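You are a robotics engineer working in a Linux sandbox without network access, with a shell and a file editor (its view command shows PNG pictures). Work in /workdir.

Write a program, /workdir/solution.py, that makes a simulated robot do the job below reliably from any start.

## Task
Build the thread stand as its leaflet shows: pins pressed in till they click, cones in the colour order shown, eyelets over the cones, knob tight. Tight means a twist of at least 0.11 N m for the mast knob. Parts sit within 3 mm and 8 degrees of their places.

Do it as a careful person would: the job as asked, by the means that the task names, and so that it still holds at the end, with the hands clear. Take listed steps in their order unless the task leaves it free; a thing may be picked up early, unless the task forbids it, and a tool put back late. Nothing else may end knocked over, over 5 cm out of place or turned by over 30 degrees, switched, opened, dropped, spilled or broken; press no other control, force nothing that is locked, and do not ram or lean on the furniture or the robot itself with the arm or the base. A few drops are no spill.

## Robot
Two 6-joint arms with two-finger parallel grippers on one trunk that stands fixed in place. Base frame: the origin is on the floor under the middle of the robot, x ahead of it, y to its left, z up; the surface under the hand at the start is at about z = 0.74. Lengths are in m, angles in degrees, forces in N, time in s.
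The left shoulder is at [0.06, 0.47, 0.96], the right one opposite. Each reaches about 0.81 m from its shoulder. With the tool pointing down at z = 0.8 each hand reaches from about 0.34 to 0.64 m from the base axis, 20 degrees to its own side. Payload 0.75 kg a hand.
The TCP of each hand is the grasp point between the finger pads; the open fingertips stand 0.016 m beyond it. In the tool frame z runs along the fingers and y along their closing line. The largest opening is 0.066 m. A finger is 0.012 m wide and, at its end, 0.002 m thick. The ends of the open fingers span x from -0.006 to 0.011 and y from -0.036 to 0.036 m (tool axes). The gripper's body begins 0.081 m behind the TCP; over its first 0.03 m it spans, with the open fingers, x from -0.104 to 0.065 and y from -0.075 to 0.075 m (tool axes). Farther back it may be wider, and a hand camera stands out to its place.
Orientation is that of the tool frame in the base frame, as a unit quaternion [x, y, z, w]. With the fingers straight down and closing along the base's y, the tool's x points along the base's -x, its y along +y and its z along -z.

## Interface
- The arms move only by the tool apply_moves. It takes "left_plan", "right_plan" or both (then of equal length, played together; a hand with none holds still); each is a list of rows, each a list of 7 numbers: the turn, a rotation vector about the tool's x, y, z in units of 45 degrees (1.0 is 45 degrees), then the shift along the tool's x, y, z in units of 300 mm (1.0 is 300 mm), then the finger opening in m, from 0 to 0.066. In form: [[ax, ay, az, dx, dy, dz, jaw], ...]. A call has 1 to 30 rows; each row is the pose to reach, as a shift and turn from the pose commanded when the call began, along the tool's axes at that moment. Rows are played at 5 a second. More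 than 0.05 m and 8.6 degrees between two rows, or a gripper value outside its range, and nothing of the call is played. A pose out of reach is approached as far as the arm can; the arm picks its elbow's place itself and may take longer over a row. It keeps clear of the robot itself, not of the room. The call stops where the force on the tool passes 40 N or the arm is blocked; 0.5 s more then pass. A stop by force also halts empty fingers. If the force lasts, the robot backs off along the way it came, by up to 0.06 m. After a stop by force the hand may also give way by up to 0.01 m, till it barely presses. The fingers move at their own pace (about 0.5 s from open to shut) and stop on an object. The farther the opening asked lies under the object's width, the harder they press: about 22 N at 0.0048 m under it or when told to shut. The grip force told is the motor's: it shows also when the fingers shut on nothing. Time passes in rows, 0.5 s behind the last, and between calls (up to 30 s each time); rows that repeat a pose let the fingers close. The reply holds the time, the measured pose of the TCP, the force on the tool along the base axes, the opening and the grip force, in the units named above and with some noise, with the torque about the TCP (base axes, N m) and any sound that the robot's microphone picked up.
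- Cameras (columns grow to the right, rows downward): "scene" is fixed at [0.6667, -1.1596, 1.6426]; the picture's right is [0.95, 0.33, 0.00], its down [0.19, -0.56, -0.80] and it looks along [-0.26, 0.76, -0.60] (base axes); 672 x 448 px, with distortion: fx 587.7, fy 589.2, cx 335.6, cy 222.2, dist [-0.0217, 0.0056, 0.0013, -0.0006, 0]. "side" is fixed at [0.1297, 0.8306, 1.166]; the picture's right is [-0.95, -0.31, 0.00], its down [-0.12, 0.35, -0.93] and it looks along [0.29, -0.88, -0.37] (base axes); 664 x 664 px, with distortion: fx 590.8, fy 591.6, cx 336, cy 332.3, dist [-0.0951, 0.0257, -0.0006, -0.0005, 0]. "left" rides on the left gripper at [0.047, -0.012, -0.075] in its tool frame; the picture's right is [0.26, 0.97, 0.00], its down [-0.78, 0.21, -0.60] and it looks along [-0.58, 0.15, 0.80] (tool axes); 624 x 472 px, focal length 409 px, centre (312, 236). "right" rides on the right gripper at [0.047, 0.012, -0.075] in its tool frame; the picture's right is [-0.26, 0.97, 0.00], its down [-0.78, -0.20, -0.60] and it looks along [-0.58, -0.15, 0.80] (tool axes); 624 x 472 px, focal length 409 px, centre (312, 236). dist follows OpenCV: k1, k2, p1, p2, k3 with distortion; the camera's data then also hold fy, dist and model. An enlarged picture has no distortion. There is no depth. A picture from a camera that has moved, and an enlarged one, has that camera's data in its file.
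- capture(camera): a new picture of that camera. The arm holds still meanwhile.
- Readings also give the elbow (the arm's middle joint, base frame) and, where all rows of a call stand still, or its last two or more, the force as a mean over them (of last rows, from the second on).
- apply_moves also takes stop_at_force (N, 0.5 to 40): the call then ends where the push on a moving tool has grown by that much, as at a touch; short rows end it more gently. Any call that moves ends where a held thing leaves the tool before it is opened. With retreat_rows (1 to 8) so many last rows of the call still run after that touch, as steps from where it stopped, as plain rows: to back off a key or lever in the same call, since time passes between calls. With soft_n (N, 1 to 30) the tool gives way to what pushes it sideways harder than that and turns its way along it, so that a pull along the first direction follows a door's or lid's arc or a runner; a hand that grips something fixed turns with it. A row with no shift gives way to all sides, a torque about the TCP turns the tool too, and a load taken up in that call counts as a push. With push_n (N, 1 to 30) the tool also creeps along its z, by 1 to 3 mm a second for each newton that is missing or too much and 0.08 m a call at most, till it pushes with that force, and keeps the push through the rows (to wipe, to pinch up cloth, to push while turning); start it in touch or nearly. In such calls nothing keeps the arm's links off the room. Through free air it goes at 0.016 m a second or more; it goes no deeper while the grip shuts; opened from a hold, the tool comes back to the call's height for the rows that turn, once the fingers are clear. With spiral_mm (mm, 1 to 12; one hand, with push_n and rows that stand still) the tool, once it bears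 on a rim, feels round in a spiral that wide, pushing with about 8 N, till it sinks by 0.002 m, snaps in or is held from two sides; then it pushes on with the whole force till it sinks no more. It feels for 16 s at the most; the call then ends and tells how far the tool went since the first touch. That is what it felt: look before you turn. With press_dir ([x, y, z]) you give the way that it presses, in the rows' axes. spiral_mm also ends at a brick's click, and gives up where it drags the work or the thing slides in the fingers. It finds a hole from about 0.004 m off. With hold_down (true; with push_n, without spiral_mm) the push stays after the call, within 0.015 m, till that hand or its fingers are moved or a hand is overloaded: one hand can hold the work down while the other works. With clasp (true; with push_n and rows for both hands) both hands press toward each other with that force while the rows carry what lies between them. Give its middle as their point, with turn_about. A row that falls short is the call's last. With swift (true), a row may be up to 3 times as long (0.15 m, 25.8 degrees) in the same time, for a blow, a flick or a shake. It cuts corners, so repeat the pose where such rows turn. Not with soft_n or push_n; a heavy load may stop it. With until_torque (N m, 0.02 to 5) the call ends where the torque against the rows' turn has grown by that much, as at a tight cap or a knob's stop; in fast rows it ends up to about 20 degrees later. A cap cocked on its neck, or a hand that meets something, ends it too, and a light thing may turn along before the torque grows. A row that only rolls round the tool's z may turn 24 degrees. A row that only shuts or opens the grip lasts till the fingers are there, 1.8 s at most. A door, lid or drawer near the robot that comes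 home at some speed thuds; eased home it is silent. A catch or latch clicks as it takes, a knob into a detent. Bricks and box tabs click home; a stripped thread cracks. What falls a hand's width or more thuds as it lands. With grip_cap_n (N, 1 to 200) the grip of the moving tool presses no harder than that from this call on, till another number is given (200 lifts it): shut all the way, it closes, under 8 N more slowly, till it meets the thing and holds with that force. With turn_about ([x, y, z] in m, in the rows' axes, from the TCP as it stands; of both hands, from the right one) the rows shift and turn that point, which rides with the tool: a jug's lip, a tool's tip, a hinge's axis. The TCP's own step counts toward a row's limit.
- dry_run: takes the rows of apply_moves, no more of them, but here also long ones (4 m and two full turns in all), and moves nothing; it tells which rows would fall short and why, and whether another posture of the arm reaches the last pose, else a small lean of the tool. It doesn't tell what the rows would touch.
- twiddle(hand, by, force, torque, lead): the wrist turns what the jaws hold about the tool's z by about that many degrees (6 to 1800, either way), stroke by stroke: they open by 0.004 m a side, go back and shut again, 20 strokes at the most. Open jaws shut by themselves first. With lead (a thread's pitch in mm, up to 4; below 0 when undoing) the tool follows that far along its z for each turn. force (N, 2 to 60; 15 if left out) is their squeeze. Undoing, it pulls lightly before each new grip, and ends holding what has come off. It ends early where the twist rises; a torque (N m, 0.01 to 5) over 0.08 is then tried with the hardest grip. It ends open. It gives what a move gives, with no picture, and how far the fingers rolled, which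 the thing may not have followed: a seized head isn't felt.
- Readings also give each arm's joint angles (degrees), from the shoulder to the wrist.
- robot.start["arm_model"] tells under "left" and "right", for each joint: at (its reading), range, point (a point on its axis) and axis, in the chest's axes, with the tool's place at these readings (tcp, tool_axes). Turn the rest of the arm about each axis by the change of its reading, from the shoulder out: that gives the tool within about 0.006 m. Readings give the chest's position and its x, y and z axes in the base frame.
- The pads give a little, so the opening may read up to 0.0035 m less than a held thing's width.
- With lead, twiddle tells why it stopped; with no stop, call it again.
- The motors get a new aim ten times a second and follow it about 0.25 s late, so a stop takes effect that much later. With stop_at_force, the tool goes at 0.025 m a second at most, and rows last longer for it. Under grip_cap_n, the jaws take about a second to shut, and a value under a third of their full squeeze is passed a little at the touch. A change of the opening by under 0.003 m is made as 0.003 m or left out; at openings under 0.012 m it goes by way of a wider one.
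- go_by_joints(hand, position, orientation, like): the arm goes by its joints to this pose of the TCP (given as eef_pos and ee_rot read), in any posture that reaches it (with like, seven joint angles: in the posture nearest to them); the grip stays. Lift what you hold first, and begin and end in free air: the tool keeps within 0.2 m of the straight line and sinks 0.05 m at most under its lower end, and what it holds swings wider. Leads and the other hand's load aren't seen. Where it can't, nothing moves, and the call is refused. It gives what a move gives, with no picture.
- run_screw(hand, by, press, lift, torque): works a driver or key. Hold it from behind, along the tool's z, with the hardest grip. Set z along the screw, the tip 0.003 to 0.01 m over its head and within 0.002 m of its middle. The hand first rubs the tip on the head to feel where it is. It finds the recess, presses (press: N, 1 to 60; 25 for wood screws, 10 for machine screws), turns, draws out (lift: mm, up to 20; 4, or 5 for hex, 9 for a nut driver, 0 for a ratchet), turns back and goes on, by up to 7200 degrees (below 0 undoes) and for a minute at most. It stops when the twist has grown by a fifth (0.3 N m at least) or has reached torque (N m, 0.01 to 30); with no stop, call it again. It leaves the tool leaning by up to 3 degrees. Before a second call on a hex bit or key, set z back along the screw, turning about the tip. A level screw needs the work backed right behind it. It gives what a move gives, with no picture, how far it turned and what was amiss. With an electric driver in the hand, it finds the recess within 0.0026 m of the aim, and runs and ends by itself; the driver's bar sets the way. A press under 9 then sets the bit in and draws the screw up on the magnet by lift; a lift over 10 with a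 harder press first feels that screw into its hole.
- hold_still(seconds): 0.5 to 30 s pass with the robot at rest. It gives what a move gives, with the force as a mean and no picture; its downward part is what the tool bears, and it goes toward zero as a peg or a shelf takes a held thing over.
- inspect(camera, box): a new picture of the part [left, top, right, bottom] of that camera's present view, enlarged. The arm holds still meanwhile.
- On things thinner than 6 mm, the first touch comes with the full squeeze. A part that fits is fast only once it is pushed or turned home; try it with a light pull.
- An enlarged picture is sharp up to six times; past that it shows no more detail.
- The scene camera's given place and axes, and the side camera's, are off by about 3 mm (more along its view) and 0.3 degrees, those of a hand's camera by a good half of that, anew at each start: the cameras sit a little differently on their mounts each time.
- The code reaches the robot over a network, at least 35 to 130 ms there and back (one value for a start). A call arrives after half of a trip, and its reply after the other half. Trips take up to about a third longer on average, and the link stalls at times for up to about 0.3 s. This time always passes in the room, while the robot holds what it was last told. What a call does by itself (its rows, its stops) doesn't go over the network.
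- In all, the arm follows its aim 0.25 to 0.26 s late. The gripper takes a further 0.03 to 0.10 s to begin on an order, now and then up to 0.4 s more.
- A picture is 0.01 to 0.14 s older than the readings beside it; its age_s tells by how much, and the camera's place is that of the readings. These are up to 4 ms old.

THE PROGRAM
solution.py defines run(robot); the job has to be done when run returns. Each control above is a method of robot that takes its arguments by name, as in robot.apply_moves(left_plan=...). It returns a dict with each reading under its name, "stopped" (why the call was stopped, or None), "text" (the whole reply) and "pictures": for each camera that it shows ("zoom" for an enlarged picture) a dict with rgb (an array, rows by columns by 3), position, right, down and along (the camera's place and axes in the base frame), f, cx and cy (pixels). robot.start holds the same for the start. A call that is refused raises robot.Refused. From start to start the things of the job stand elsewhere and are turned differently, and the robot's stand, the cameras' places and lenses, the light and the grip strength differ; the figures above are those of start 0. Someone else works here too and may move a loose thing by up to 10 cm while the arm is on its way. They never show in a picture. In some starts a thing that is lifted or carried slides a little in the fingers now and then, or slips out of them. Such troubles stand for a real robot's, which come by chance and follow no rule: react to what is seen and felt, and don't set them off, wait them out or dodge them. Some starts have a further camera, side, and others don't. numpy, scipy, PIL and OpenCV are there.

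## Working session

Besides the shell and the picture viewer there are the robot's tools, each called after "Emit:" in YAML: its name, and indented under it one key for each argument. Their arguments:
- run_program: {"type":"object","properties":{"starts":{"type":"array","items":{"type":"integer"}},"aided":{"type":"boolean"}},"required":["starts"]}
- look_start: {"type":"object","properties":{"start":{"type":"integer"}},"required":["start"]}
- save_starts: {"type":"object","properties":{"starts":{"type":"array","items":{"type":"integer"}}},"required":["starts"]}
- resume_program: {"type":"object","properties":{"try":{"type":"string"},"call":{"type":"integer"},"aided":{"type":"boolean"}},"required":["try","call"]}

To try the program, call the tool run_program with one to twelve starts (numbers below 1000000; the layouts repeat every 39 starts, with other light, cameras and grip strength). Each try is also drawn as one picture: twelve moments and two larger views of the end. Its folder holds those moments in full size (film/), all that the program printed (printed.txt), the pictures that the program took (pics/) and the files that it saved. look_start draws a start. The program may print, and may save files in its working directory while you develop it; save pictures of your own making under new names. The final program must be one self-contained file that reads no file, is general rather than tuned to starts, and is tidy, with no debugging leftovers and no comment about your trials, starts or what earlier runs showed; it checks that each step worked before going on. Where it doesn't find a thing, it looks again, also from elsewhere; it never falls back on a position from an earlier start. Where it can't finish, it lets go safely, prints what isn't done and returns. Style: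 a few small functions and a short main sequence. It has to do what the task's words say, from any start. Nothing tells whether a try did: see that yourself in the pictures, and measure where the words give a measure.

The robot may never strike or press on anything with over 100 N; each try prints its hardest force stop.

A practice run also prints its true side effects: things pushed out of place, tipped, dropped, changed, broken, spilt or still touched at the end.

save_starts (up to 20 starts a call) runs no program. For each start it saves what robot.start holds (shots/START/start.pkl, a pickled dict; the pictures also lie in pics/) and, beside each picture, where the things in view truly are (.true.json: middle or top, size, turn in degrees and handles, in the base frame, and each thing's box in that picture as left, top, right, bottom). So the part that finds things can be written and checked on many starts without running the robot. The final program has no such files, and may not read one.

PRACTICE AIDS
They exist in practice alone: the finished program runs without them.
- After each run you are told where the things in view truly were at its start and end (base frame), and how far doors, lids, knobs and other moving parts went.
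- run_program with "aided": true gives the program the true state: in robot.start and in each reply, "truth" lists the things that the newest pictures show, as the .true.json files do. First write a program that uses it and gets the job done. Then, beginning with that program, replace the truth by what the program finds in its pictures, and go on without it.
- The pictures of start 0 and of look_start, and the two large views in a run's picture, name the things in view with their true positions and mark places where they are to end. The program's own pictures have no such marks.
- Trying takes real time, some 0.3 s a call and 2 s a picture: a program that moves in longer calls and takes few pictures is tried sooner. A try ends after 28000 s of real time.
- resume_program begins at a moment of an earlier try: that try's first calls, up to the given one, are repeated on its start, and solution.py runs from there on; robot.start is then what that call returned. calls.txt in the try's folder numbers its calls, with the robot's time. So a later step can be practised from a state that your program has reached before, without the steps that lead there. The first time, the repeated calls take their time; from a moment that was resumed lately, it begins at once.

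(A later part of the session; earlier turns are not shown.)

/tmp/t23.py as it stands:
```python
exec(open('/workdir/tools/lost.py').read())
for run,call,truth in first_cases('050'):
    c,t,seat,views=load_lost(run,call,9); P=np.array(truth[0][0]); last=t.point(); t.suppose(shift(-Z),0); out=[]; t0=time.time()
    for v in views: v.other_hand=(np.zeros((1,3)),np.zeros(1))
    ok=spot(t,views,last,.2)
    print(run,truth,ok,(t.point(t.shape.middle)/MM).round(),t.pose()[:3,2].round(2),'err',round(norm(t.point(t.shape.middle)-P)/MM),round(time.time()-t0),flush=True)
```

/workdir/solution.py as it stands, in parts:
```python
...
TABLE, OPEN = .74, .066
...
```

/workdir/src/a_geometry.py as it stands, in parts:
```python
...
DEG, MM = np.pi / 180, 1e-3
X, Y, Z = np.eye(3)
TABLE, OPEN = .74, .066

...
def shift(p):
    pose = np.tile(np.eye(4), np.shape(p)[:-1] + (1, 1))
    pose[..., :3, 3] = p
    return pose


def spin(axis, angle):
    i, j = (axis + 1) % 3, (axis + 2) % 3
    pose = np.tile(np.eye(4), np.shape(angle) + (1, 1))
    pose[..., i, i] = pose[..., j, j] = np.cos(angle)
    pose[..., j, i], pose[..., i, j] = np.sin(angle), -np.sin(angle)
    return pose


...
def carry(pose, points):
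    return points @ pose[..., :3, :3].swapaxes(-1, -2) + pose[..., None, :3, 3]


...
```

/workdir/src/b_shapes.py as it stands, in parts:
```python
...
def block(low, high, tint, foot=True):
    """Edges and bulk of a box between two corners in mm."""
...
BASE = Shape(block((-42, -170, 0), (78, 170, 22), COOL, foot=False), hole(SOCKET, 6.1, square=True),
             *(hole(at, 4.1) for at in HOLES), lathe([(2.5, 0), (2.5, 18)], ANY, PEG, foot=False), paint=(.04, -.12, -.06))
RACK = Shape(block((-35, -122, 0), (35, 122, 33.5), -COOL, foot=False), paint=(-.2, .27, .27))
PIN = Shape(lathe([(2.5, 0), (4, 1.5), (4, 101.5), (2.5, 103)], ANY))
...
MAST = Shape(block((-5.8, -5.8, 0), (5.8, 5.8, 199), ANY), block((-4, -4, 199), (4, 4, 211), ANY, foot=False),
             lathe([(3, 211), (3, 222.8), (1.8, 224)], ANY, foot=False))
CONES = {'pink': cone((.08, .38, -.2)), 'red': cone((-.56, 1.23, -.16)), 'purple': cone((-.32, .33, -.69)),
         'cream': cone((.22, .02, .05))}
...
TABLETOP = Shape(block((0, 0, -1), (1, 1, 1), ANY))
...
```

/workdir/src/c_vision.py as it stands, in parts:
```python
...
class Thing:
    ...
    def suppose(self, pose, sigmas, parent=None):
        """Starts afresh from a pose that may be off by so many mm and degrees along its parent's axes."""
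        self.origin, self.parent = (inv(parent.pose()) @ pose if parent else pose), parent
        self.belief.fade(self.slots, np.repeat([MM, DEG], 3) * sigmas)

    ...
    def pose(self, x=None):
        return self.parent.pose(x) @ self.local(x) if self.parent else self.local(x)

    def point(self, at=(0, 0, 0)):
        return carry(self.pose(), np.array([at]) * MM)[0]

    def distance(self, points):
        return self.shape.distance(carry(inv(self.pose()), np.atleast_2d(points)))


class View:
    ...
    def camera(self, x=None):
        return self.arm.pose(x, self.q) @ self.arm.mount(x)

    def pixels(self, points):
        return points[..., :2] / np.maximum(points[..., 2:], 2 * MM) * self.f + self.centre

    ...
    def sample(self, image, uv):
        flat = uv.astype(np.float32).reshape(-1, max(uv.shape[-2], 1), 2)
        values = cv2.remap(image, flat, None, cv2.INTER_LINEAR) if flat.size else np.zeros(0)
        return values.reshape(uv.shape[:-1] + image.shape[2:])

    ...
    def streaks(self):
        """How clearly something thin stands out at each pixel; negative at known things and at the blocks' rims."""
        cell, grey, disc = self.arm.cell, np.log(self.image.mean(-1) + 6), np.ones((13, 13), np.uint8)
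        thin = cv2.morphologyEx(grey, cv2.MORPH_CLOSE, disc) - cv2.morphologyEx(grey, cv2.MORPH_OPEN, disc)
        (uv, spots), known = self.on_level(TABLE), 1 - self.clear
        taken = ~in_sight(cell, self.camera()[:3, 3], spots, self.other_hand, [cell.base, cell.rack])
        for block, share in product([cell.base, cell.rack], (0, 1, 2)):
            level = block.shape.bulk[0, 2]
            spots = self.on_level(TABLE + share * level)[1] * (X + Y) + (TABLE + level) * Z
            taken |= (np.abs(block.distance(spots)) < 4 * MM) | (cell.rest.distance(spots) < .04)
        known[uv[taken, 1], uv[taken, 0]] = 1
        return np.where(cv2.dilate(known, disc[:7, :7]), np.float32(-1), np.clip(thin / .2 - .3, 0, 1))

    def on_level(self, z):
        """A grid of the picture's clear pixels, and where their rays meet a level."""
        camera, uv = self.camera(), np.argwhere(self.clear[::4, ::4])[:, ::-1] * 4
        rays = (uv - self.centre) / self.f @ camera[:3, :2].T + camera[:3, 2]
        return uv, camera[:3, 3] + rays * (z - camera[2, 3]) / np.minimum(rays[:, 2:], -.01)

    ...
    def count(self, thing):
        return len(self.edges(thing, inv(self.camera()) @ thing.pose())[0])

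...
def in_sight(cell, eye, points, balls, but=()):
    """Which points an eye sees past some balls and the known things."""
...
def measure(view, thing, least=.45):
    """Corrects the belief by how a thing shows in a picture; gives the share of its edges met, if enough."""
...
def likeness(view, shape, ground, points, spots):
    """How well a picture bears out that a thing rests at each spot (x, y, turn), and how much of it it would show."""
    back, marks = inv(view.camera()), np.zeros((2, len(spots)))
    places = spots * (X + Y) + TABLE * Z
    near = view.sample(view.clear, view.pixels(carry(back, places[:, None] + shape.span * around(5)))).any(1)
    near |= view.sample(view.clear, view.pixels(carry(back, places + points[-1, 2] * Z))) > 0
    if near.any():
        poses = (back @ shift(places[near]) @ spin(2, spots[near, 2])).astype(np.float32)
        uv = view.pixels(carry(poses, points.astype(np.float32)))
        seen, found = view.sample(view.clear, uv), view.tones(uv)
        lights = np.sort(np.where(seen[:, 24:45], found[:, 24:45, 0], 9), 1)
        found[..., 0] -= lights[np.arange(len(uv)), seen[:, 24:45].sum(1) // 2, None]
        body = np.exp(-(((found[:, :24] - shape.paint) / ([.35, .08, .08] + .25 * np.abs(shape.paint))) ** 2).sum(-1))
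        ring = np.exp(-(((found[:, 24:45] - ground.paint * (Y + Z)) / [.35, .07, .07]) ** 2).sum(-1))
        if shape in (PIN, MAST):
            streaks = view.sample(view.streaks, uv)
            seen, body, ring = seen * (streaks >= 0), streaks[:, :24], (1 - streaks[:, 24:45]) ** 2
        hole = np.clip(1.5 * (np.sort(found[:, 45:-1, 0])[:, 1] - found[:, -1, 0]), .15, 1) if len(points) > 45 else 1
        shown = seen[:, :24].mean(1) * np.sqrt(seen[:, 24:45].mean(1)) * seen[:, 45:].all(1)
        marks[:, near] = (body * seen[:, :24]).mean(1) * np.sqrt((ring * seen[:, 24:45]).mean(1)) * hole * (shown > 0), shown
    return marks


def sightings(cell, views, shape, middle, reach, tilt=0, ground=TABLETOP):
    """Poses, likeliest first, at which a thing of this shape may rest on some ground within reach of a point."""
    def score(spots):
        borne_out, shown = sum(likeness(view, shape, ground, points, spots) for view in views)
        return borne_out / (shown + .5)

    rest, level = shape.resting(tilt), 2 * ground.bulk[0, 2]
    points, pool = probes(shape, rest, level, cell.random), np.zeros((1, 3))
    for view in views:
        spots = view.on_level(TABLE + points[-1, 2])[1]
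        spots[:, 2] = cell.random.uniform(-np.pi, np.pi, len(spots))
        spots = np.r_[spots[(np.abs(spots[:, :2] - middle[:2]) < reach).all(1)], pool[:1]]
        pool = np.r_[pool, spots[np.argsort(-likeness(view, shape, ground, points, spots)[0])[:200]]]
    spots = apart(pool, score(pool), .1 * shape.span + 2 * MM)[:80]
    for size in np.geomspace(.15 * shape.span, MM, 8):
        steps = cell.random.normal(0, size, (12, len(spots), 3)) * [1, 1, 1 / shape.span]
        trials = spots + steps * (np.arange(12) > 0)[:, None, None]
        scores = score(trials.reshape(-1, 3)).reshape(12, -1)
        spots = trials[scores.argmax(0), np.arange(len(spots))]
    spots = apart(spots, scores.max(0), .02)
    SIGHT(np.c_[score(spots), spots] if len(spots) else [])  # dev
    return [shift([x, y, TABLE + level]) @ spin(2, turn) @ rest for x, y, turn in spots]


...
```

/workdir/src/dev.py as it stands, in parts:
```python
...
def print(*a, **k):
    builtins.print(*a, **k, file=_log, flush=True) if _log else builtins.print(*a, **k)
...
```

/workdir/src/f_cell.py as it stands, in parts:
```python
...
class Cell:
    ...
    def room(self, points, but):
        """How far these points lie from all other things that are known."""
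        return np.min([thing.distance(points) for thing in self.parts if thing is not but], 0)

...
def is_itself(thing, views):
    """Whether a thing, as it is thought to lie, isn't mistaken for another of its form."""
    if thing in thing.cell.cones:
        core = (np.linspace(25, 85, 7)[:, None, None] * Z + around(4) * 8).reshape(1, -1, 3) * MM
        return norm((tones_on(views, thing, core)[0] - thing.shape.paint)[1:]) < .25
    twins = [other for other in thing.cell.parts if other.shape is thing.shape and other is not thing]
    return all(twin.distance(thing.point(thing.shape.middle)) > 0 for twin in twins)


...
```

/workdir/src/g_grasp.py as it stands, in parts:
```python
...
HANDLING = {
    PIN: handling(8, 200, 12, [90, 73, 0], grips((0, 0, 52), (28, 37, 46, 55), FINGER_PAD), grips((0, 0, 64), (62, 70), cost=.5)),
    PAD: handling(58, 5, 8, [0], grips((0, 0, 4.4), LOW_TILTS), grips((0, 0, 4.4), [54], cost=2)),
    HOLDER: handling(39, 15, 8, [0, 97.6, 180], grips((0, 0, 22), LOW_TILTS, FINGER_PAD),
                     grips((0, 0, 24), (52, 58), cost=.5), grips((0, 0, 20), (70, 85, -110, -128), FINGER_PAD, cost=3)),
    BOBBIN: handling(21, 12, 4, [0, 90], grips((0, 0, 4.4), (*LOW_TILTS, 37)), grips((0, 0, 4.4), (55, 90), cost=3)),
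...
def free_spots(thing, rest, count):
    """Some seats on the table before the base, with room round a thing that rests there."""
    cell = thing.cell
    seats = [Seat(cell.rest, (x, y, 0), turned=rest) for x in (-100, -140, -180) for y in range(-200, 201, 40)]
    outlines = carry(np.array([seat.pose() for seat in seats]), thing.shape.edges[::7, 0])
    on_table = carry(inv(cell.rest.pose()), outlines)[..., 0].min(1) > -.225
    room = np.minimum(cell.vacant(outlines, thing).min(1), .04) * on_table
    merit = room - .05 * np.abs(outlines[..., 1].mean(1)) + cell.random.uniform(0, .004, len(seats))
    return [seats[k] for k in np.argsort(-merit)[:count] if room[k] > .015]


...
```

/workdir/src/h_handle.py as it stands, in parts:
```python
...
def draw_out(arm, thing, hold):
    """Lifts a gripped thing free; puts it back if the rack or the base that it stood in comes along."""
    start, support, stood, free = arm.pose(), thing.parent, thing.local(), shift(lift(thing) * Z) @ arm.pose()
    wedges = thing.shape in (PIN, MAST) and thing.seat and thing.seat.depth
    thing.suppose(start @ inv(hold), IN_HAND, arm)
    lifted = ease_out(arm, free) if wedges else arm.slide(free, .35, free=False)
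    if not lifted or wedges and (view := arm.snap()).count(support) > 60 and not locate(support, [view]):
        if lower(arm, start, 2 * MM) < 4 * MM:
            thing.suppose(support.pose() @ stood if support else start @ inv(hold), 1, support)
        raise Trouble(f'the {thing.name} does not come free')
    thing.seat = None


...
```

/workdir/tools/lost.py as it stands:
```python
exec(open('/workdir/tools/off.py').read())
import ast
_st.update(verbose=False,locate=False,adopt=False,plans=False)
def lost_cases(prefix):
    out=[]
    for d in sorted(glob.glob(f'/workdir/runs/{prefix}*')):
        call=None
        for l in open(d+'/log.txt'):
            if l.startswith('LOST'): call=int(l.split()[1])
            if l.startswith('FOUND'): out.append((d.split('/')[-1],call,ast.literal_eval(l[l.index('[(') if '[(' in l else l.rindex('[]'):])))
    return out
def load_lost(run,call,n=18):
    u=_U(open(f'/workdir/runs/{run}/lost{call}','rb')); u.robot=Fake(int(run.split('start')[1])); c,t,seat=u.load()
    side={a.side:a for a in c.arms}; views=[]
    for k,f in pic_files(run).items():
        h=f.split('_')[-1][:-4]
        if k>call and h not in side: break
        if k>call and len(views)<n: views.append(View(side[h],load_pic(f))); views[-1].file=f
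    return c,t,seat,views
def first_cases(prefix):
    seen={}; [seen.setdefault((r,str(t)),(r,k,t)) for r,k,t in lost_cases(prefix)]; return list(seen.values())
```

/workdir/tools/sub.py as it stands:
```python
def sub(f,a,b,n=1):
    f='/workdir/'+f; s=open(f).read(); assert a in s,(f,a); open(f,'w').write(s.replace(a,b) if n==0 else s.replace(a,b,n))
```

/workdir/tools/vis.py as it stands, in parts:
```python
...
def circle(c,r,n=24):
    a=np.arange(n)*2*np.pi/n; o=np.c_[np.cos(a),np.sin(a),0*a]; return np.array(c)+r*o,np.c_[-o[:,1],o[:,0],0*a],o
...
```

```bash
cd /workdir; python - <<'E'
exec(open('tools/sub.py').read())
sub('src/c_vision.py',"""        taken = ~in_sight(cell, self.camera()[:3, 3], spots, self.other_hand, [cell.base, cell.rack])
""","""        taken = ~in_sight(cell, self.camera()[:3, 3], spots, self.other_hand, [cell.base, cell.rack])
        taken |= (cell.leaflet.distance(spots) < .015) | (carry(inv(cell.rest.pose()), spots)[:, 0] < TABLE_EDGE)
        taken |= cell.rest.distance(spots) < .04
""")
sub('src/c_vision.py',"taken |= (np.abs(block.distance(spots)) < 4 * MM) | (cell.rest.distance(spots) < .04)","taken |= np.abs(block.distance(spots)) < 4 * MM")
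sub('src/a_geometry.py',"TABLE, OPEN = .74, .066","TABLE, TABLE_EDGE, OPEN = .74, -.225, .066")
sub('src/g_grasp.py',"[..., 0].min(1) > -.225","[..., 0].min(1) > TABLE_EDGE")
sub('src/f_cell.py',"""    twins = [other""","""    if thing.shape in RODS and not thing.parent:
        core = carry(thing.pose(), np.outer(np.linspace(.1, 1.9, 20), thing.shape.middle * MM))
        marks = np.concatenate([view.streaks_at(view.pixels(carry(inv(view.camera()), core))) for view in views])
        print('streak', (thing.point(thing.shape.middle)/MM).round(), round(marks[marks >= 0].sum() / ((marks >= 0).sum() + 15), 2), (marks >= 0).sum())  # dev
        if marks[marks >= 0].sum() < .4 * ((marks >= 0).sum() + 15):
            return False
    twins = [other""")
sub('src/c_vision.py',"""    def on_level(self, z):""","""    def streaks_at(self, uv):
        return self.sample(self.streaks + 1, uv) - 1

    def on_level(self, z):""")
sub('src/c_vision.py',"""        if shape in (PIN, MAST):
            streaks = view.sample(view.streaks, uv)""","""        if shape in RODS:
            streaks = view.streaks_at(uv)""")
sub('src/b_shapes.py',"""CONES = {""","""RODS = (PIN, MAST)
CONES = {""")
sub('src/h_handle.py',"thing.shape in (PIN, MAST) and","thing.shape in RODS and")
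E
python /tmp/t23.py
```

```text
streak [265. 165. 744.] 0.63 31
streak [246. 158. 744.] 0.0 0
streak [478. -80. 744.] 0.42 38
streak [264. 153. 766.] 0.66 31
streak [496. -83. 766.] 0.41 17
streak [ 356. -146.  766.] 0.13 6
streak [263. 169. 777.] 0.62 27
streak [262. 121. 778.] 0.56 36
streak [487. -96. 777.] 0.46 23
streak [264. 154. 758.] 0.66 32
streak [488. -89. 758.] 0.61 28
streak [264. 135. 759.] 0.66 37
streak [263. 133. 780.] 0.67 34
streak [263. 151. 780.] 0.63 30
streak [493. -80. 780.] 0.33 14
streak [262. 137. 792.] 0.63 29
streak [237. 125. 792.] 0.55 33
streak [261. 108. 792.] 0.49 33
streak [263. 100. 792.] 0.54 40
streak [262. 150. 792.] 0.57 23
streak [261. -50. 791.] 0.06 14
streak [262.  90. 813.] 0.51 40
streak [260. 157. 814.] 0.44 18
streak [452. -74. 814.] 0.4 17
streak [262.  96. 825.] 0.55 39
streak [254.  95. 825.] 0.17 5
streak [452. -76. 825.] 0.45 16
050_start0 [([0.488, -0.094, 0.76], -40.0, 109)] True [263. 169. 777.] [-0.01 -1.   -0.  ] err 346 5
streak [332. 203. 744.] 0.44 25
streak [576. -69. 744.] 0.0 0
streak [583. 158. 744.] 0.44 16
streak [533. -36. 766.] 0.65 40
streak [354. 176. 766.] 0.46 24
streak [546. -93. 766.] 0.49 29
streak [539. -37. 778.] 0.61 26
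streak [337. 157. 777.] 0.25 36
streak [382. 159. 778.] 0.39 23
streak [364. 188. 758.] 0.44 26
streak [394. 201. 758.] 0.56 27
streak [577.  54. 758.] 0.43 16
streak [538. -34. 780.] 0.61 29
streak [542. -92. 780.] 0.42 39
streak [384. 157. 780.] 0.46 31
streak [531. -57. 792.] 0.6 28
streak [532. -54. 792.] 0.59 28
streak [522. -17. 792.] 0.24 31
streak [535. -73. 792.] 0.48 48
streak [537. -29. 792.] 0.48 33
streak [356. 170. 792.] 0.31 23
streak [532. -44. 814.] 0.52 27
streak [524. -89. 814.] 0.41 48
streak [352. 152. 814.] 0.3 18
streak [527. -54. 825.] 0.54 24
streak [525. -84. 825.] 0.5 43
streak [357. 161. 825.] 0.35 9
050_start12 [([0.538, -0.033, 0.766], -1.0, 90)] True [394. 201. 758.] [-0.18 -0.94  0.29] err 275 6
streak [553. -56. 744.] 0.42 24
streak [537. 136. 744.] 0.52 19
streak [532.  84. 744.] 0.14 3
streak [546. -52. 766.] 0.36 26
streak [557. -45. 766.] 0.36 25
streak [526. 136. 766.] 0.0 0
streak [519.  85. 777.] 0.0 0
streak [539. -66. 777.] 0.43 21
streak [522. -42. 778.] 0.34 15
streak [553. -51. 758.] 0.64 29
streak [530. -60. 758.] 0.56 30
streak [577. -44. 758.] 0.54 21
streak [533. -54. 780.] 0.22 27
streak [516.  61. 780.] 0.0 0
streak [578. -53. 780.] 0.49 17
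streak [543. -72. 792.] 0.38 28
streak [508.  47. 792.] 0.02 1
streak [566. -62. 792.] 0.43 17
streak [544. -72. 792.] 0.38 36
streak [ 528. -193.  792.] 0.41 46
streak [564. -48. 792.] 0.43 27
streak [ 523. -193.  814.] 0.38 38
streak [536. -74. 814.] 0.32 34
streak [ 505. -103.  814.] 0.3 26
streak [ 523. -196.  825.] 0.34 25
streak [497. -57. 825.] 0.33 8
streak [ 505. -105.  825.] 0.29 26
050_start19 [([0.546, -0.047, 0.758], -32.0, 106)] True [553. -51. 758.] [-0.86 -0.41  0.29] err 8 6
streak [ 597. -109.  744.] 0.58 51
streak [ 587. -129.  744.] 0.55 42
streak [608. -84. 744.] 0.56 45
streak [342. 147. 766.] 0.55 32
streak [625. -71. 766.] 0.0 0
streak [ 573. -114.  766.] 0.19 9
streak [342. 179. 778.] 0.26 11
streak [347. 142. 778.] 0.33 34
streak [ 559. -115.  778.] 0.32 29
streak [ 579. -121.  758.] 0.39 25
streak [349. 153. 758.] 0.57 33
streak [373. 196. 758.] 0.59 29
streak [366. 179. 780.] 0.55 31
streak [611. -88. 780.] 0.0 1
streak [345. 134. 780.] 0.39 32
streak [364. 151. 792.] 0.67 39
streak [ 603. -109.  792.] 0.0 6
streak [339. 152. 792.] 0.27 14
streak [340. 142. 792.] 0.35 17
streak [ 578. -117.  791.] 0.38 40
streak [601. -96. 792.] 0.43 21
streak [342. 113. 814.] 0.22 18
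streak [ 572. -125.  813.] 0.37 38
streak [ 552. -134.  814.] 0.22 29
streak [334. 126. 825.] 0.38 15
streak [ 571. -127.  825.] 0.39 37
streak [553. -24. 825.] 0.27 11
050_start27 [([0.595, -0.109, 0.744], 154.0, 90)] True [366. 179. 780.] [-0.15  0.94  0.29] err 370 6
streak [391. 295. 744.] 0.73 67
streak [574. 109. 744.] 0.0 0
streak [577.   8. 744.] 0.37 28
streak [544.  54. 765.] 0.71 50
streak [388. 296. 766.] 0.33 74
streak [467.  30. 766.] 0.3 48
streak [533.  53. 777.] 0.54 47
streak [386. 300. 778.] 0.23 64
streak [515.  49. 777.] 0.63 58
streak [353. 251. 758.] 0.49 44
streak [389. 295. 758.] 0.55 76
streak [520. 158. 758.] 0.17 6
streak [525.  60. 780.] 0.59 50
streak [535.  64. 780.] 0.73 47
streak [512.  43. 781.] 0.56 60
streak [528.  60. 792.] 0.55 40
streak [501.  56. 792.] 0.34 59
streak [383. 308. 792.] 0.25 64
streak [338. 250. 791.] 0.48 60
streak [327. 332. 791.] 0.41 59
streak [361. 287. 792.] 0.35 30
streak [319. 331. 813.] 0.32 56
streak [330. 250. 813.] 0.35 59
streak [530.  56. 814.] 0.38 34
streak [548.  74. 825.] 0.3 16
streak [327. 250. 825.] 0.3 57
streak [314. 331. 825.] 0.29 56
050_start3 [([0.543, 0.053, 0.766], 127.0, 90)] True [544.  54. 765.] [ 0.83  0.56 -0.  ] err 1 8
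streak [539. 118. 744.] 0.24 20
streak [540. 126. 744.] 0.21 20
streak [534.  57. 744.] 0.33 17
streak [ 578. -164.  766.] 0.31 19
streak [524.  61. 766.] 0.0 0
streak [ 509. -157.  766.] 0.17 36
streak [306. 154. 777.] 0.37 30
streak [ 574. -164.  778.] 0.27 15
streak [518.  88. 777.] 0.0 1
streak [529.  83. 758.] 0.35 9
streak [530.  53. 758.] 0.24 10
streak [ 579. -165.  758.] 0.28 16
streak [515.  45. 780.] 0.14 8
streak [308. 132. 780.] 0.29 38
streak [513. 116. 780.] 0.04 2
streak [506.  48. 792.] 0.01 5
streak [299. 132. 792.] 0.34 36
streak [522. 109. 792.] 0.0 14
streak [ 536. -180.  791.] 0.15 42
streak [300. 133. 792.] 0.32 28
streak [527.  57. 792.] 0.18 22
streak [ 536. -180.  813.] 0.19 32
streak [298. 124. 814.] 0.31 27
streak [520.  15. 814.] 0.27 8
streak [ 532. -185.  825.] 0.4 33
streak [294. 109. 825.] 0.29 29
streak [520.  19. 825.] 0.26 12
streak [533. 108. 752.] 0.41 16
streak [543. 125. 727.] 0.24 20
streak [534.  57. 744.] 0.33 17
streak [ 578. -164.  766.] 0.31 19
streak [525.  61. 764.] 0.0 1
streak [ 509. -157.  766.] 0.17 36
streak [302. 154. 798.] 0.32 25
streak [ 574. -164.  778.] 0.27 15
streak [536.  93. 751.] 0.3 17
streak [532.  82. 755.] 0.36 13
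streak [532.  56. 756.] 0.34 16
streak [ 579. -165.  758.] 0.28 16
streak [527.  40. 764.] 0.13 5
streak [307. 147. 781.] 0.35 31
streak [522. 119. 788.] 0.0 13
streak [521.  44. 771.] 0.0 0
streak [305. 140. 805.] 0.45 50
streak [522. 114. 792.] 0.0 11
streak [ 533. -184.  790.] 0.27 51
streak [300. 133. 792.] 0.32 28
streak [527.  57. 792.] 0.18 22
streak [ 533. -185.  818.] 0.39 34
streak [298. 124. 814.] 0.31 27
streak [520.  15. 814.] 0.27 8
streak [ 533. -185.  824.] 0.4 33
streak [294. 109. 825.] 0.29 29
streak [520.  19. 825.] 0.26 12
050_start30 [([0.528, -0.189, 0.825], -88.0, 0)] False [   0.    0. -948.] [0. 0. 1.] err 1860 9
streak [568.  79. 744.] 0.0 0
streak [574.  66. 744.] 0.09 2
streak [566. 110. 744.] 0.0 0
streak [545.  22. 766.] 0.6 40
streak [522.  -5. 766.] 0.43 55
streak [567.  90. 766.] 0.04 6
streak [540.  30. 777.] 0.57 37
streak [510.   3. 777.] 0.23 57
streak [539. -21. 778.] 0.32 25
streak [563.  81. 758.] 0.0 3
streak [583. -17. 758.] 0.15 31
streak [358. 240. 758.] 0.2 71
streak [537.  30. 780.] 0.58 35
streak [510.   9. 780.] 0.28 54
streak [548.  88. 780.] 0.36 45
streak [541.  33. 792.] 0.35 41
streak [520. -12. 792.] 0.32 26
streak [499.  -5. 792.] 0.34 53
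streak [550.  81. 792.] 0.32 37
streak [535.   6. 792.] 0.27 46
streak [490. -50. 792.] 0.16 43
streak [335. 268. 813.] 0.35 36
streak [547.  85. 814.] 0.24 36
streak [519.  -1. 814.] 0.27 37
streak [539.  97. 825.] 0.24 36
streak [541.  52. 825.] 0.16 23
streak [500.   9. 825.] 0.14 42
streak [569.  84. 741.] 0.05 1
streak [577.  62. 741.] 0.21 7
streak [566. 112. 743.] 0.0 1
streak [548.  20. 766.] 0.53 36
streak [522.  -5. 766.] 0.43 55
streak [567.  85. 766.] 0.39 35
streak [537.  25. 776.] 0.59 33
streak [520.  -0. 778.] 0.38 50
streak [539. -21. 778.] 0.32 25
streak [560.  75. 761.] 0.0 6
streak [583. -17. 758.] 0.15 31
streak [358. 240. 758.] 0.2 71
streak [533.  28. 780.] 0.61 37
streak [513.  23. 803.] 0.41 34
streak [555.  88. 779.] 0.08 13
streak [525.  36. 786.] 0.28 41
streak [520. -12. 792.] 0.32 26
streak [502.   7. 786.] 0.2 59
streak [550.  81. 792.] 0.32 37
streak [525.  21. 787.] 0.68 37
streak [490. -50. 792.] 0.16 43
streak [328. 268. 794.] 0.34 85
streak [547.  85. 814.] 0.24 36
streak [519.  -1. 814.] 0.27 37
streak [539.  97. 825.] 0.24 36
streak [541.  52. 825.] 0.16 23
streak [500.   9. 825.] 0.14 42
050_start37 [([0.554, 0.024, 0.766], -37.0, 90)] True [548.  20. 766.] [-0.59 -0.81 -0.02] err 8 11
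streak [317. 202. 744.] 0.84 78
streak [323. 154. 744.] 0.79 61
streak [288. 194. 745.] 0.58 44
streak [318. 158. 766.] 0.79 60
streak [442. -72. 767.] 0.7 43
streak [302. 118. 766.] 0.57 38
streak [315. 166. 778.] 0.8 61
streak [447. -64. 778.] 0.62 45
streak [476. -16. 777.] 0.14 54
streak [313. 214. 758.] 0.84 79
streak [321. 154. 758.] 0.79 61
streak [298. 109. 758.] 0.58 39
streak [311. 193. 780.] 0.81 66
streak [314. 169. 780.] 0.8 62
streak [465. -35. 780.] 0.05 11
streak [314. 155. 792.] 0.71 62
streak [306. 213. 792.] 0.81 72
streak [310. 186. 792.] 0.81 65
streak [277. 192. 791.] 0.49 60
streak [271. 191. 791.] 0.47 60
streak [263. 106. 792.] 0.43 60
streak [272. 190. 813.] 0.35 60
streak [291. 163. 814.] 0.38 17
streak [263. 189. 813.] 0.37 60
streak [275. 191. 825.] 0.34 53
streak [288. 156. 825.] 0.38 22
streak [454. -50. 825.] 0.35 39
050_start7 [([0.444, -0.079, 0.766], -84.0, 90)] True [317. 202. 744.] [ 0.13 -0.99  0.  ] err 309 12
```

```bash
cd /workdir; sed -i "/print('streak'/d" src/f_cell.py; cat > /tmp/t24.py <<'E'
exec(open('/workdir/tools/lost.py').read())
ims=[]
for (run,call,truth),P in zip([x for x in first_cases('050') if x[0][9:] in('0','12','3','7')],[(263,160,760),(394,201,758),(391,295,744),(317,202,744)]):
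    c,t,seat,views=load_lost(run,call,9); t.suppose(shift(-Z),0); P=np.array(P)*MM
    for v in views: v.other_hand=(np.zeros((1,3)),np.zeros(1))
    v=max(views,key=lambda v:-norm(v.pixels(carry(inv(v.camera()),P[None]))[0]-[312,150])); uv=v.pixels(carry(inv(v.camera()),P[None]))[0].astype(int)
    a=v.rgb[...,::-1].copy(); b=cv2.cvtColor((v.streaks*200+55).clip(0).astype(np.uint8),cv2.COLOR_GRAY2BGR)
    for im in(a,b): cv2.circle(im,tuple(map(int,uv)),25,(0,0,255),1)
    ims.append(cv2.resize(np.vstack([a,b]),None,fx=.7,fy=.7,interpolation=cv2.INTER_AREA))
cv2.imwrite('/tmp/m.png',np.hstack(ims))
E
python /tmp/t24.py
```

```text
(no output)
```

View /tmp/m.png

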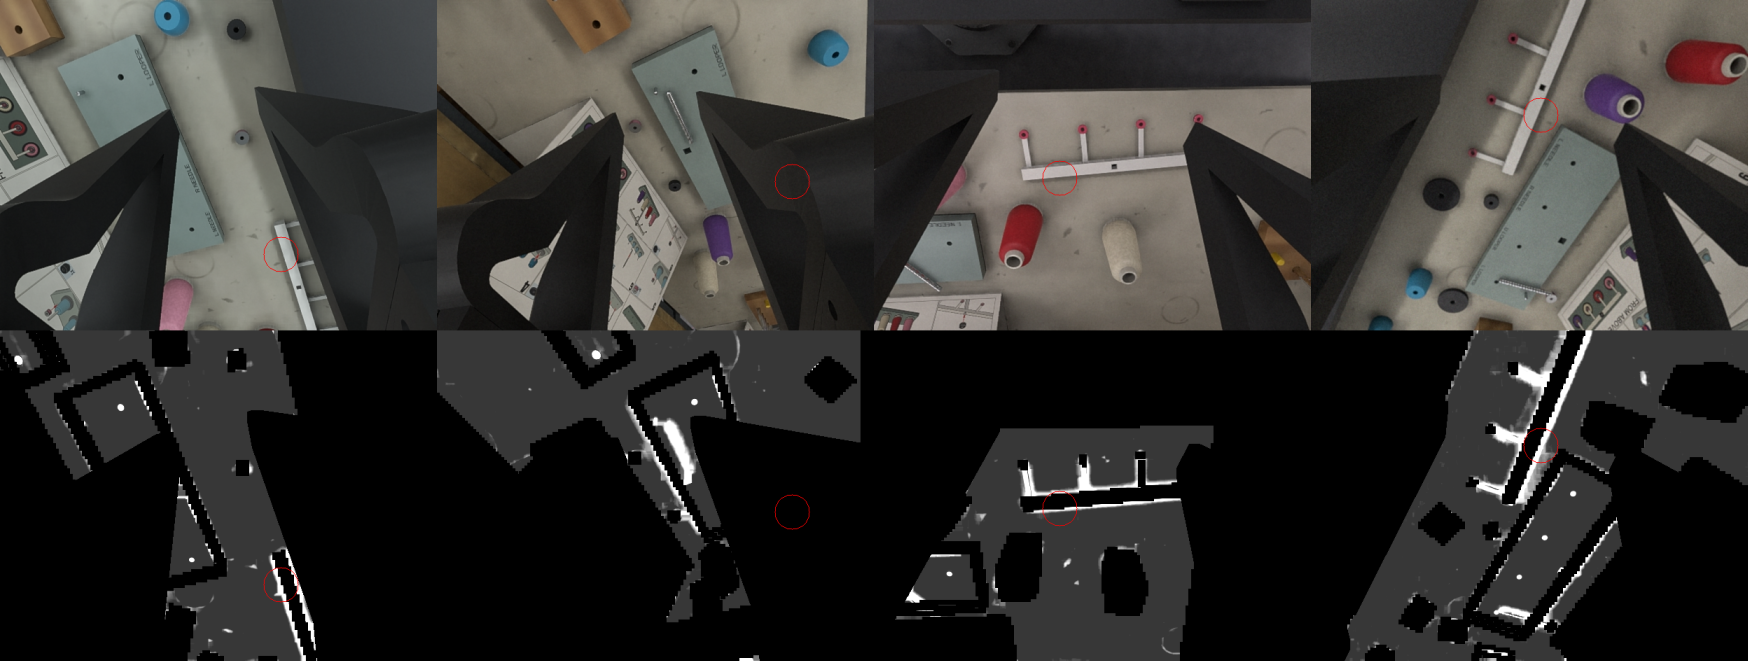

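```bash
cd /workdir; python - <<'E'
exec(open('tools/sub.py').read())
sub('src/c_vision.py',"""        taken |= (cell.leaflet.distance(spots) < .015) | (carry(inv(cell.rest.pose()), spots)[:, 0] < TABLE_EDGE)
        taken |= cell.rest.distance(spots) < .04
""","""        taken |= (cell.rest.distance(spots) < .04) | (carry(inv(cell.rest.pose()), spots)[:, 0] < TABLE_EDGE)
        taken |= np.min([thing.distance(spots) for thing in cell.parts[2:]], 0) < .012
""")
E
python /tmp/t23.py
```

```text
050_start0 [([0.488, -0.094, 0.76], -40.0, 109)] True [489. -82. 750.] [ 0.9   0.28 -0.34] err 16 15
050_start12 [([0.538, -0.033, 0.766], -1.0, 90)] False [   0.    0. -948.] [0. 0. 1.] err 1797 14
050_start19 [([0.546, -0.047, 0.758], -32.0, 106)] True [548. -53. 758.] [-0.86 -0.42  0.29] err 6 10
050_start27 [([0.595, -0.109, 0.744], 154.0, 90)] True [ 590. -105.  747.] [0.42 0.91 0.  ] err 7 17
050_start3 [([0.543, 0.053, 0.766], 127.0, 90)] True [541.  55. 766.] [0.8 0.6 0. ] err 3 14
050_start30 [([0.528, -0.189, 0.825], -88.0, 0)] False [   0.    0. -948.] [0. 0. 1.] err 1860 15
050_start37 [([0.554, 0.024, 0.766], -37.0, 90)] False [   0.    0. -948.] [0. 0. 1.] err 1802 19
050_start7 [([0.444, -0.079, 0.766], -84.0, 90)] True [480. -34. 758.] [-0.17  0.94  0.29] err 58 12
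```

```bash
cd /workdir; cat > /tmp/t25.py <<'E'
exec(open('/workdir/tools/lost.py').read())
ims=[]
for run,call,truth in first_cases('050'):
    c,t,seat,views=load_lost(run,call,9); P=np.array(truth[0][0]); last=t.point(); t.suppose(shift(-Z),0); out=[]; t0=time.time()
    for v in views: v.other_hand=(np.zeros((1,3)),np.zeros(1))
    def SIGHT(k): global K; K=k
    for tilt,ground in product(HANDLING[t.shape].tilts,(TABLETOP,BASE,RACK)):
        found=sightings(c,views,t.shape,last,.2,tilt,ground)
        out+=[(round(k[0],2),tilt,round(2000*ground.bulk[0,2]),round(norm(carry(p,t.shape.middle[None]*MM)[0]-P)/MM),p) for k,p in zip(K,found) if c.room(carry(p,t.shape.middle[None]*MM),t)>0][:3]
    out.sort(key=lambda o:-o[0]); print(run,truth)
    x,cov=c.belief.x.copy(),c.belief.cov.copy()
    for o in out[:4]:
        c.belief.x,c.belief.cov=x.copy(),cov.copy(); t.suppose(o[4],(6,6,3,4,4,6))
        sh=[(v.count(t),round(float(measure(v,t,.3)),2)) for v in views if v.count(t)>20]
        print('   ',o[:4],sh,'->',round(norm(t.point(t.shape.middle)-P)/MM))
    v=max(views,key=lambda v:v.count(t)); c.belief.x,c.belief.cov=x.copy(),cov.copy(); t.suppose(out[0][4],0)
    uv=v.pixels(carry(inv(v.camera()),P[None]))[0].astype(int); a=np.pad(v.rgb[...,::-1],((100,100),(100,100),(0,0)))[uv[1]:uv[1]+200,uv[0]:uv[0]+200]
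    ims.append(cv2.resize(a,(400,400)) if a.shape[:2]==(200,200) else np.zeros((400,400,3),np.uint8))
cv2.imwrite('/tmp/m.png',np.vstack([np.hstack(ims[:4]),np.hstack(ims[4:8])]))
E
python /tmp/t25.py
```

```text
050_start0 [([0.488, -0.094, 0.76], -40.0, 109)]
    (np.float64(0.63), 73, 0, 8) [(90, 0.84), (94, 0.6)] -> 6
    (np.float64(0.56), 90, 0, 20) [(52, 0.92), (60, 0.44)] -> 10
    (np.float64(0.55), 90, 22, 14) [(94, 0.69), (92, 0.44)] -> 12
    (np.float64(0.52), 90, 34, 19) [(94, 0.43), (84, 0.41)] -> 11
050_start12 [([0.538, -0.033, 0.766], -1.0, 90)]
    (np.float64(0.72), 90, 22, 6) [(78, 0.0), (94, 0.0)] -> 6
    (np.float64(0.67), 73, 22, 16) [(77, 0.85), (94, 0.62)] -> 9
    (np.float64(0.64), 73, 34, 41) [(94, 0.58), (90, 0.47), (24, 0.0), (36, 0.0)] -> 31
    (np.float64(0.64), 73, 34, 27) [(82, 0.71), (68, 0.0)] -> 31
050_start19 [([0.546, -0.047, 0.758], -32.0, 106)]
    (np.float64(0.54), 90, 0, 178) [(90, 0.5), (21, 0.89)] -> 180
    (np.float64(0.51), 90, 0, 127) [(90, 0.45), (23, 0.99)] -> 126
    (np.float64(0.51), 73, 22, 32) [(90, 0.7), (73, 0.45), (25, 0.64)] -> 16
    (np.float64(0.5), 73, 0, 8) [(90, 0.71), (94, 0.67), (39, 0.73)] -> 8
050_start27 [([0.595, -0.109, 0.744], 154.0, 90)]
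    (np.float64(0.63), 73, 0, 22) [(79, 0.67), (94, 0.31), (68, 0.44), (94, 0.0)] -> 22
    (np.float64(0.62), 90, 0, 2) [(78, 0.74), (77, 0.79), (33, 0.67), (78, 0.59)] -> 12
    (np.float64(0.6), 90, 0, 26) [(61, 0.61), (67, 0.48), (40, 0.73), (57, 0.61)] -> 29
    (np.float64(0.58), 73, 0, 43) [(94, 0.65), (90, 0.49), (94, 0.42), (94, 0.34)] -> 28
050_start3 [([0.543, 0.053, 0.766], 127.0, 90)]
    (np.float64(0.76), 90, 22, 7) [(94, 0.72), (88, 0.77), (69, 0.64), (31, 0.7), (42, 0.59)] -> 6
    (np.float64(0.75), 90, 34, 16) [(94, 0.61), (94, 0.64), (49, 0.45), (37, 0.62), (45, 0.42)] -> 11
    (np.float64(0.74), 73, 22, 27) [(90, 0.72), (94, 0.34), (94, 0.33), (31, 0.49), (57, 0.0)] -> 20
    (np.float64(0.69), 73, 22, 22) [(94, 0.58), (94, 0.37), (77, 0.4), (41, 0.0), (64, 0.37)] -> 12
050_start30 [([0.528, -0.189, 0.825], -88.0, 0)]
    (np.float64(0.55), 0, 22, 15) [(74, 0.75), (76, 0.65), (44, 0.77), (79, 0.88)] -> 10
    (np.float64(0.53), 90, 0, 309) [(90, 0.48), (36, 0.88)] -> 303
    (np.float64(0.5), 0, 0, 36) [(59, 0.7), (60, 0.59), (42, 0.67), (61, 0.79)] -> 30
    (np.float64(0.47), 90, 0, 284) [(90, 0.45)] -> 286
050_start37 [([0.554, 0.024, 0.766], -37.0, 90)]
    (np.float64(0.7), 90, 22, 11) [(94, 0.6), (94, 0.47), (30, 0.48), (30, 0.34), (25, 0.0)] -> 13
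    (np.float64(0.67), 90, 34, 21) [(94, 0.62), (94, 0.36), (88, 0.58), (27, 0.5), (23, 0.48)] -> 8
    (np.float64(0.67), 73, 34, 39) [(94, 0.54), (90, 0.44), (94, 0.42), (22, 0.36), (21, 0.39)] -> 33
    (np.float64(0.65), 73, 22, 26) [(94, 0.51), (90, 0.52), (94, 0.42), (22, 0.0)] -> 30
050_start7 [([0.444, -0.079, 0.766], -84.0, 90)]
    (np.float64(0.71), 90, 22, 12) [(42, 0.81), (62, 0.46), (94, 0.6), (94, 0.67)] -> 7
    (np.float64(0.66), 90, 22, 9) [(37, 0.48), (73, 0.41), (94, 0.47), (94, 0.51)] -> 21
    (np.float64(0.66), 90, 34, 23) [(64, 0.43), (67, 0.35), (94, 0.41), (94, 0.39)] -> 17
    (np.float64(0.64), 90, 34, 27) [(44, 0.59), (49, 0.41), (94, 0.54), (94, 0.61)] -> 19
```

View /tmp/m.png

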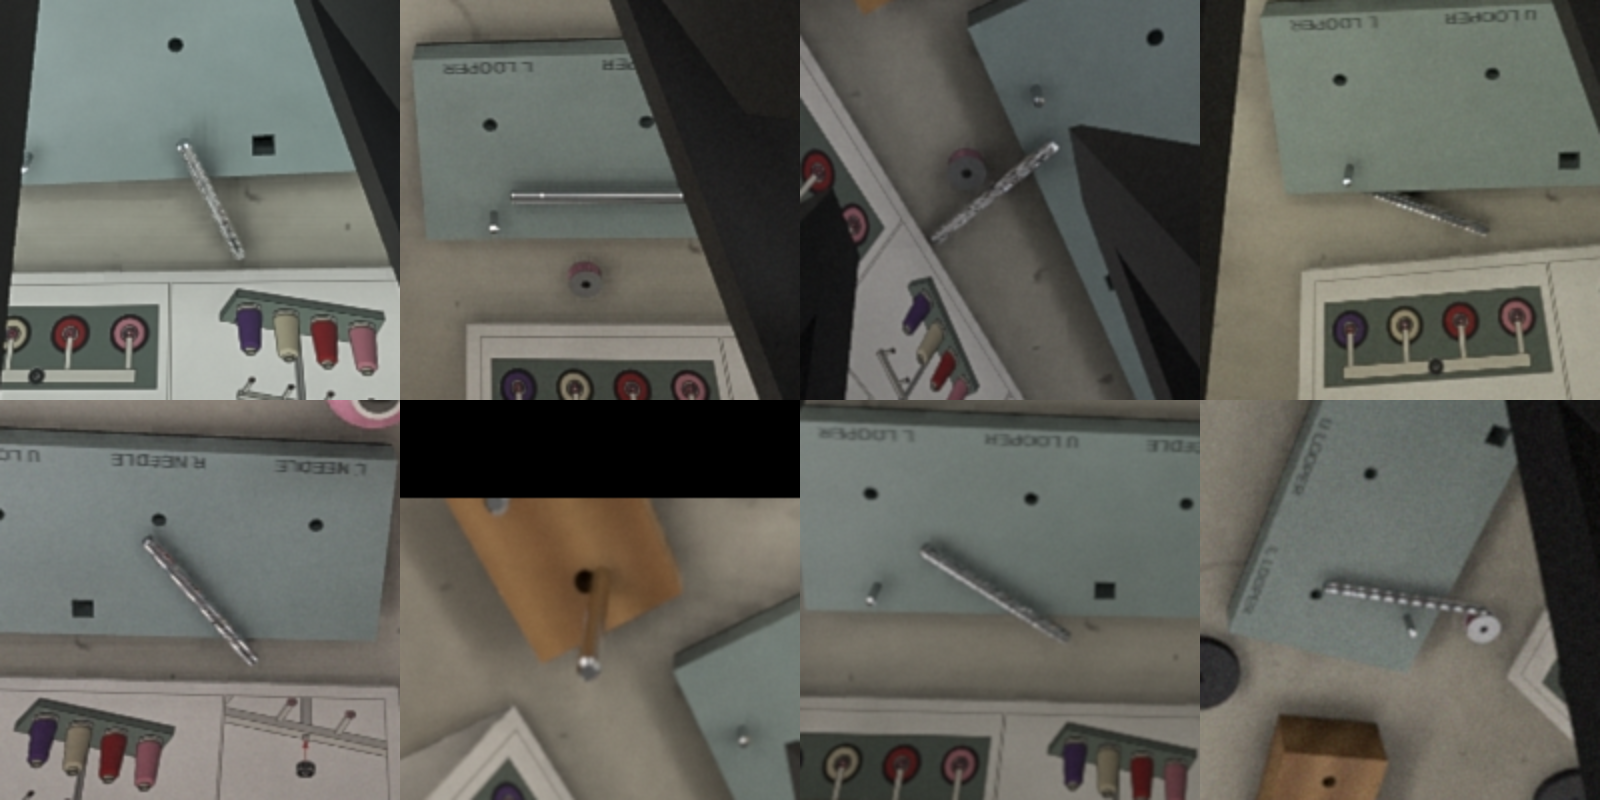

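```bash
cd /workdir; python - <<'E'
exec(open('tools/sub.py').read())
sub('src/f_cell.py',"""    if thing.shape in RODS and not thing.parent:
        core = carry(thing.pose(), np.outer(np.linspace(.1, 1.9, 20), thing.shape.middle * MM))
        marks = np.concatenate([view.streaks_at(view.pixels(carry(inv(view.camera()), core))) for view in views])
        if marks[marks >= 0].sum() < .4 * ((marks >= 0).sum() + 15):
            return False
""","")
sub('src/c_vision.py',"""    def streaks_at(self, uv):
        return self.sample(self.streaks + 1, uv) - 1

""","")
sub('src/c_vision.py',"view.streaks_at(uv)","view.sample(view.streaks, uv)")
sub('src/c_vision.py',"""    \"\"\"Poses, likeliest first, at which a thing of this shape may rest on some ground within reach of a point.\"\"\"""",
"""    \"\"\"Scores and poses, best first, for a thing of this shape that rests on some ground within reach of a point.\"\"\"""")
sub('src/c_vision.py',"""    return [shift([x, y, TABLE + level]) @ spin(2, turn) @ rest for x, y, turn in spots]""",
"""    return list(zip(np.sort(score(spots))[::-1], shift(spots * (X + Y) + (TABLE + level) * Z) @ spin(2, spots[:, 2]) @ rest))""")
E
grep -n "sightings(" src/*.py tools/*.py | cut -c1-170; ls runs | tr '\n' ' ' | cut -c1-1500; df -h /workdir | tail -1
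```

```text
src/c_vision.py:287:def sightings(cell, views, shape, middle, reach, tilt=0, ground=TABLETOP):
src/f_cell.py:61:    poses, slack = sightings(cell, views, shape, middle, reach), 4 + 70 * shape.span * (not shape.round)
src/f_cell.py:71:    poses = sightings(thing.cell, views, thing.shape, near[:3, 3], reach)[:5]
src/h_handle.py:219:        found = sightings(cell, views, shape, middle, reach, tilt, ground)
tools/an23.py:6:    S=sightings(c,c.views[:2]+c.views[6:8],BASE,np.eye(4),np.array([.47,0,0]),(.2,.25))
tools/an24.py:9:    S=sightings(c,c.views[:2]+c.views[6:8],BASE,np.eye(4),np.array([.47,0,0]),(.2,.25))
tools/an26.py:6:    S=sightings(c,c.views[:2]+c.views[6:8],BASE,np.eye(4),np.array([.47,0,0]),(.2,.25))
tools/an26.py:17:        _st['verbose']=True; P=sightings(c,c.views,t.shape,np.eye(4),c.base.point((50,0,0)),(.29,.6)); _st['verbose']=False
tools/an27.py:7:    S=sightings(c,c.views[:2]+c.views[6:8],BASE,np.eye(4),np.array([.47,0,0]),(.2,.25))
tools/an31.py:4:P=sightings(c,c.views,KNOB,np.eye(4),c.base.point((30,0,0)),(.3,.6)); print([c.vacant(p[None,:3,3]).round(3) for p in P[:9]])
tools/an31.py:7:P=sightings(c,c.views,BAR,np.eye(4),c.base.point((30,0,0)),(.3,.6)); print([c.vacant(p[None,:3,3]).round(3) for p in P[:9]])
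tools/an7.py:5:    S=sightings(c,c.views[:2]+c.views[6:8],BASE,np.eye(4),zone)
003_start4 004_start4 005_start4 006_start4 007_start4 008_start4 009_start4 010_start4 011_start1 011_start2 011_start3 011_start5 012_start2 012_start3 013_start4 014_start4 015_start4 016_start0 016_start1 016_start11 016_start12 016_start20 016_start22 016_start23 016_start3 016_start37 016_start5 017_start2 017_start23 017_start3 017_start4 017_start6 017_start7 017_start8 017_start9 018_start4 019_start4 020_start4 021_start4 022_start4 023_start4 024_start4 025_start4 026_start4 027_start4 028_start4 029_start4 030_start4 031_start4 032_start4 033_start4 034_start4 035_start4 036_start4 037_start0 037_start19 037_start2 037_start23 037_start28 037_start3 037_start34 037_start7 038_start0 039_start0 040_start0 041_start0 042_start0 043_start1 043_start11 043_start14 043_start16 043_start20 043_start23 043_start28 043_start36 043_start38 043_start5 043_start8 043_start9 044_start20 045_start0 045_start11 045_start12 045_start2 045_start20 045_start27 045_start34 045_start36 045_start38 045_start5 045_start6 045_start9 046_start1 046_start11 046_start14 046_start16 046_start20 046_start23 046_start28 046_start36 046_start38 046_start5 046_start8 046_start9 047_start0 048_start38 049_start28 050_start0 050_start12 050_start19 050_start27 050_start3 050_start30 050_start37 050_start7 
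/dev/vda        252G   14G   68G  17% /
```

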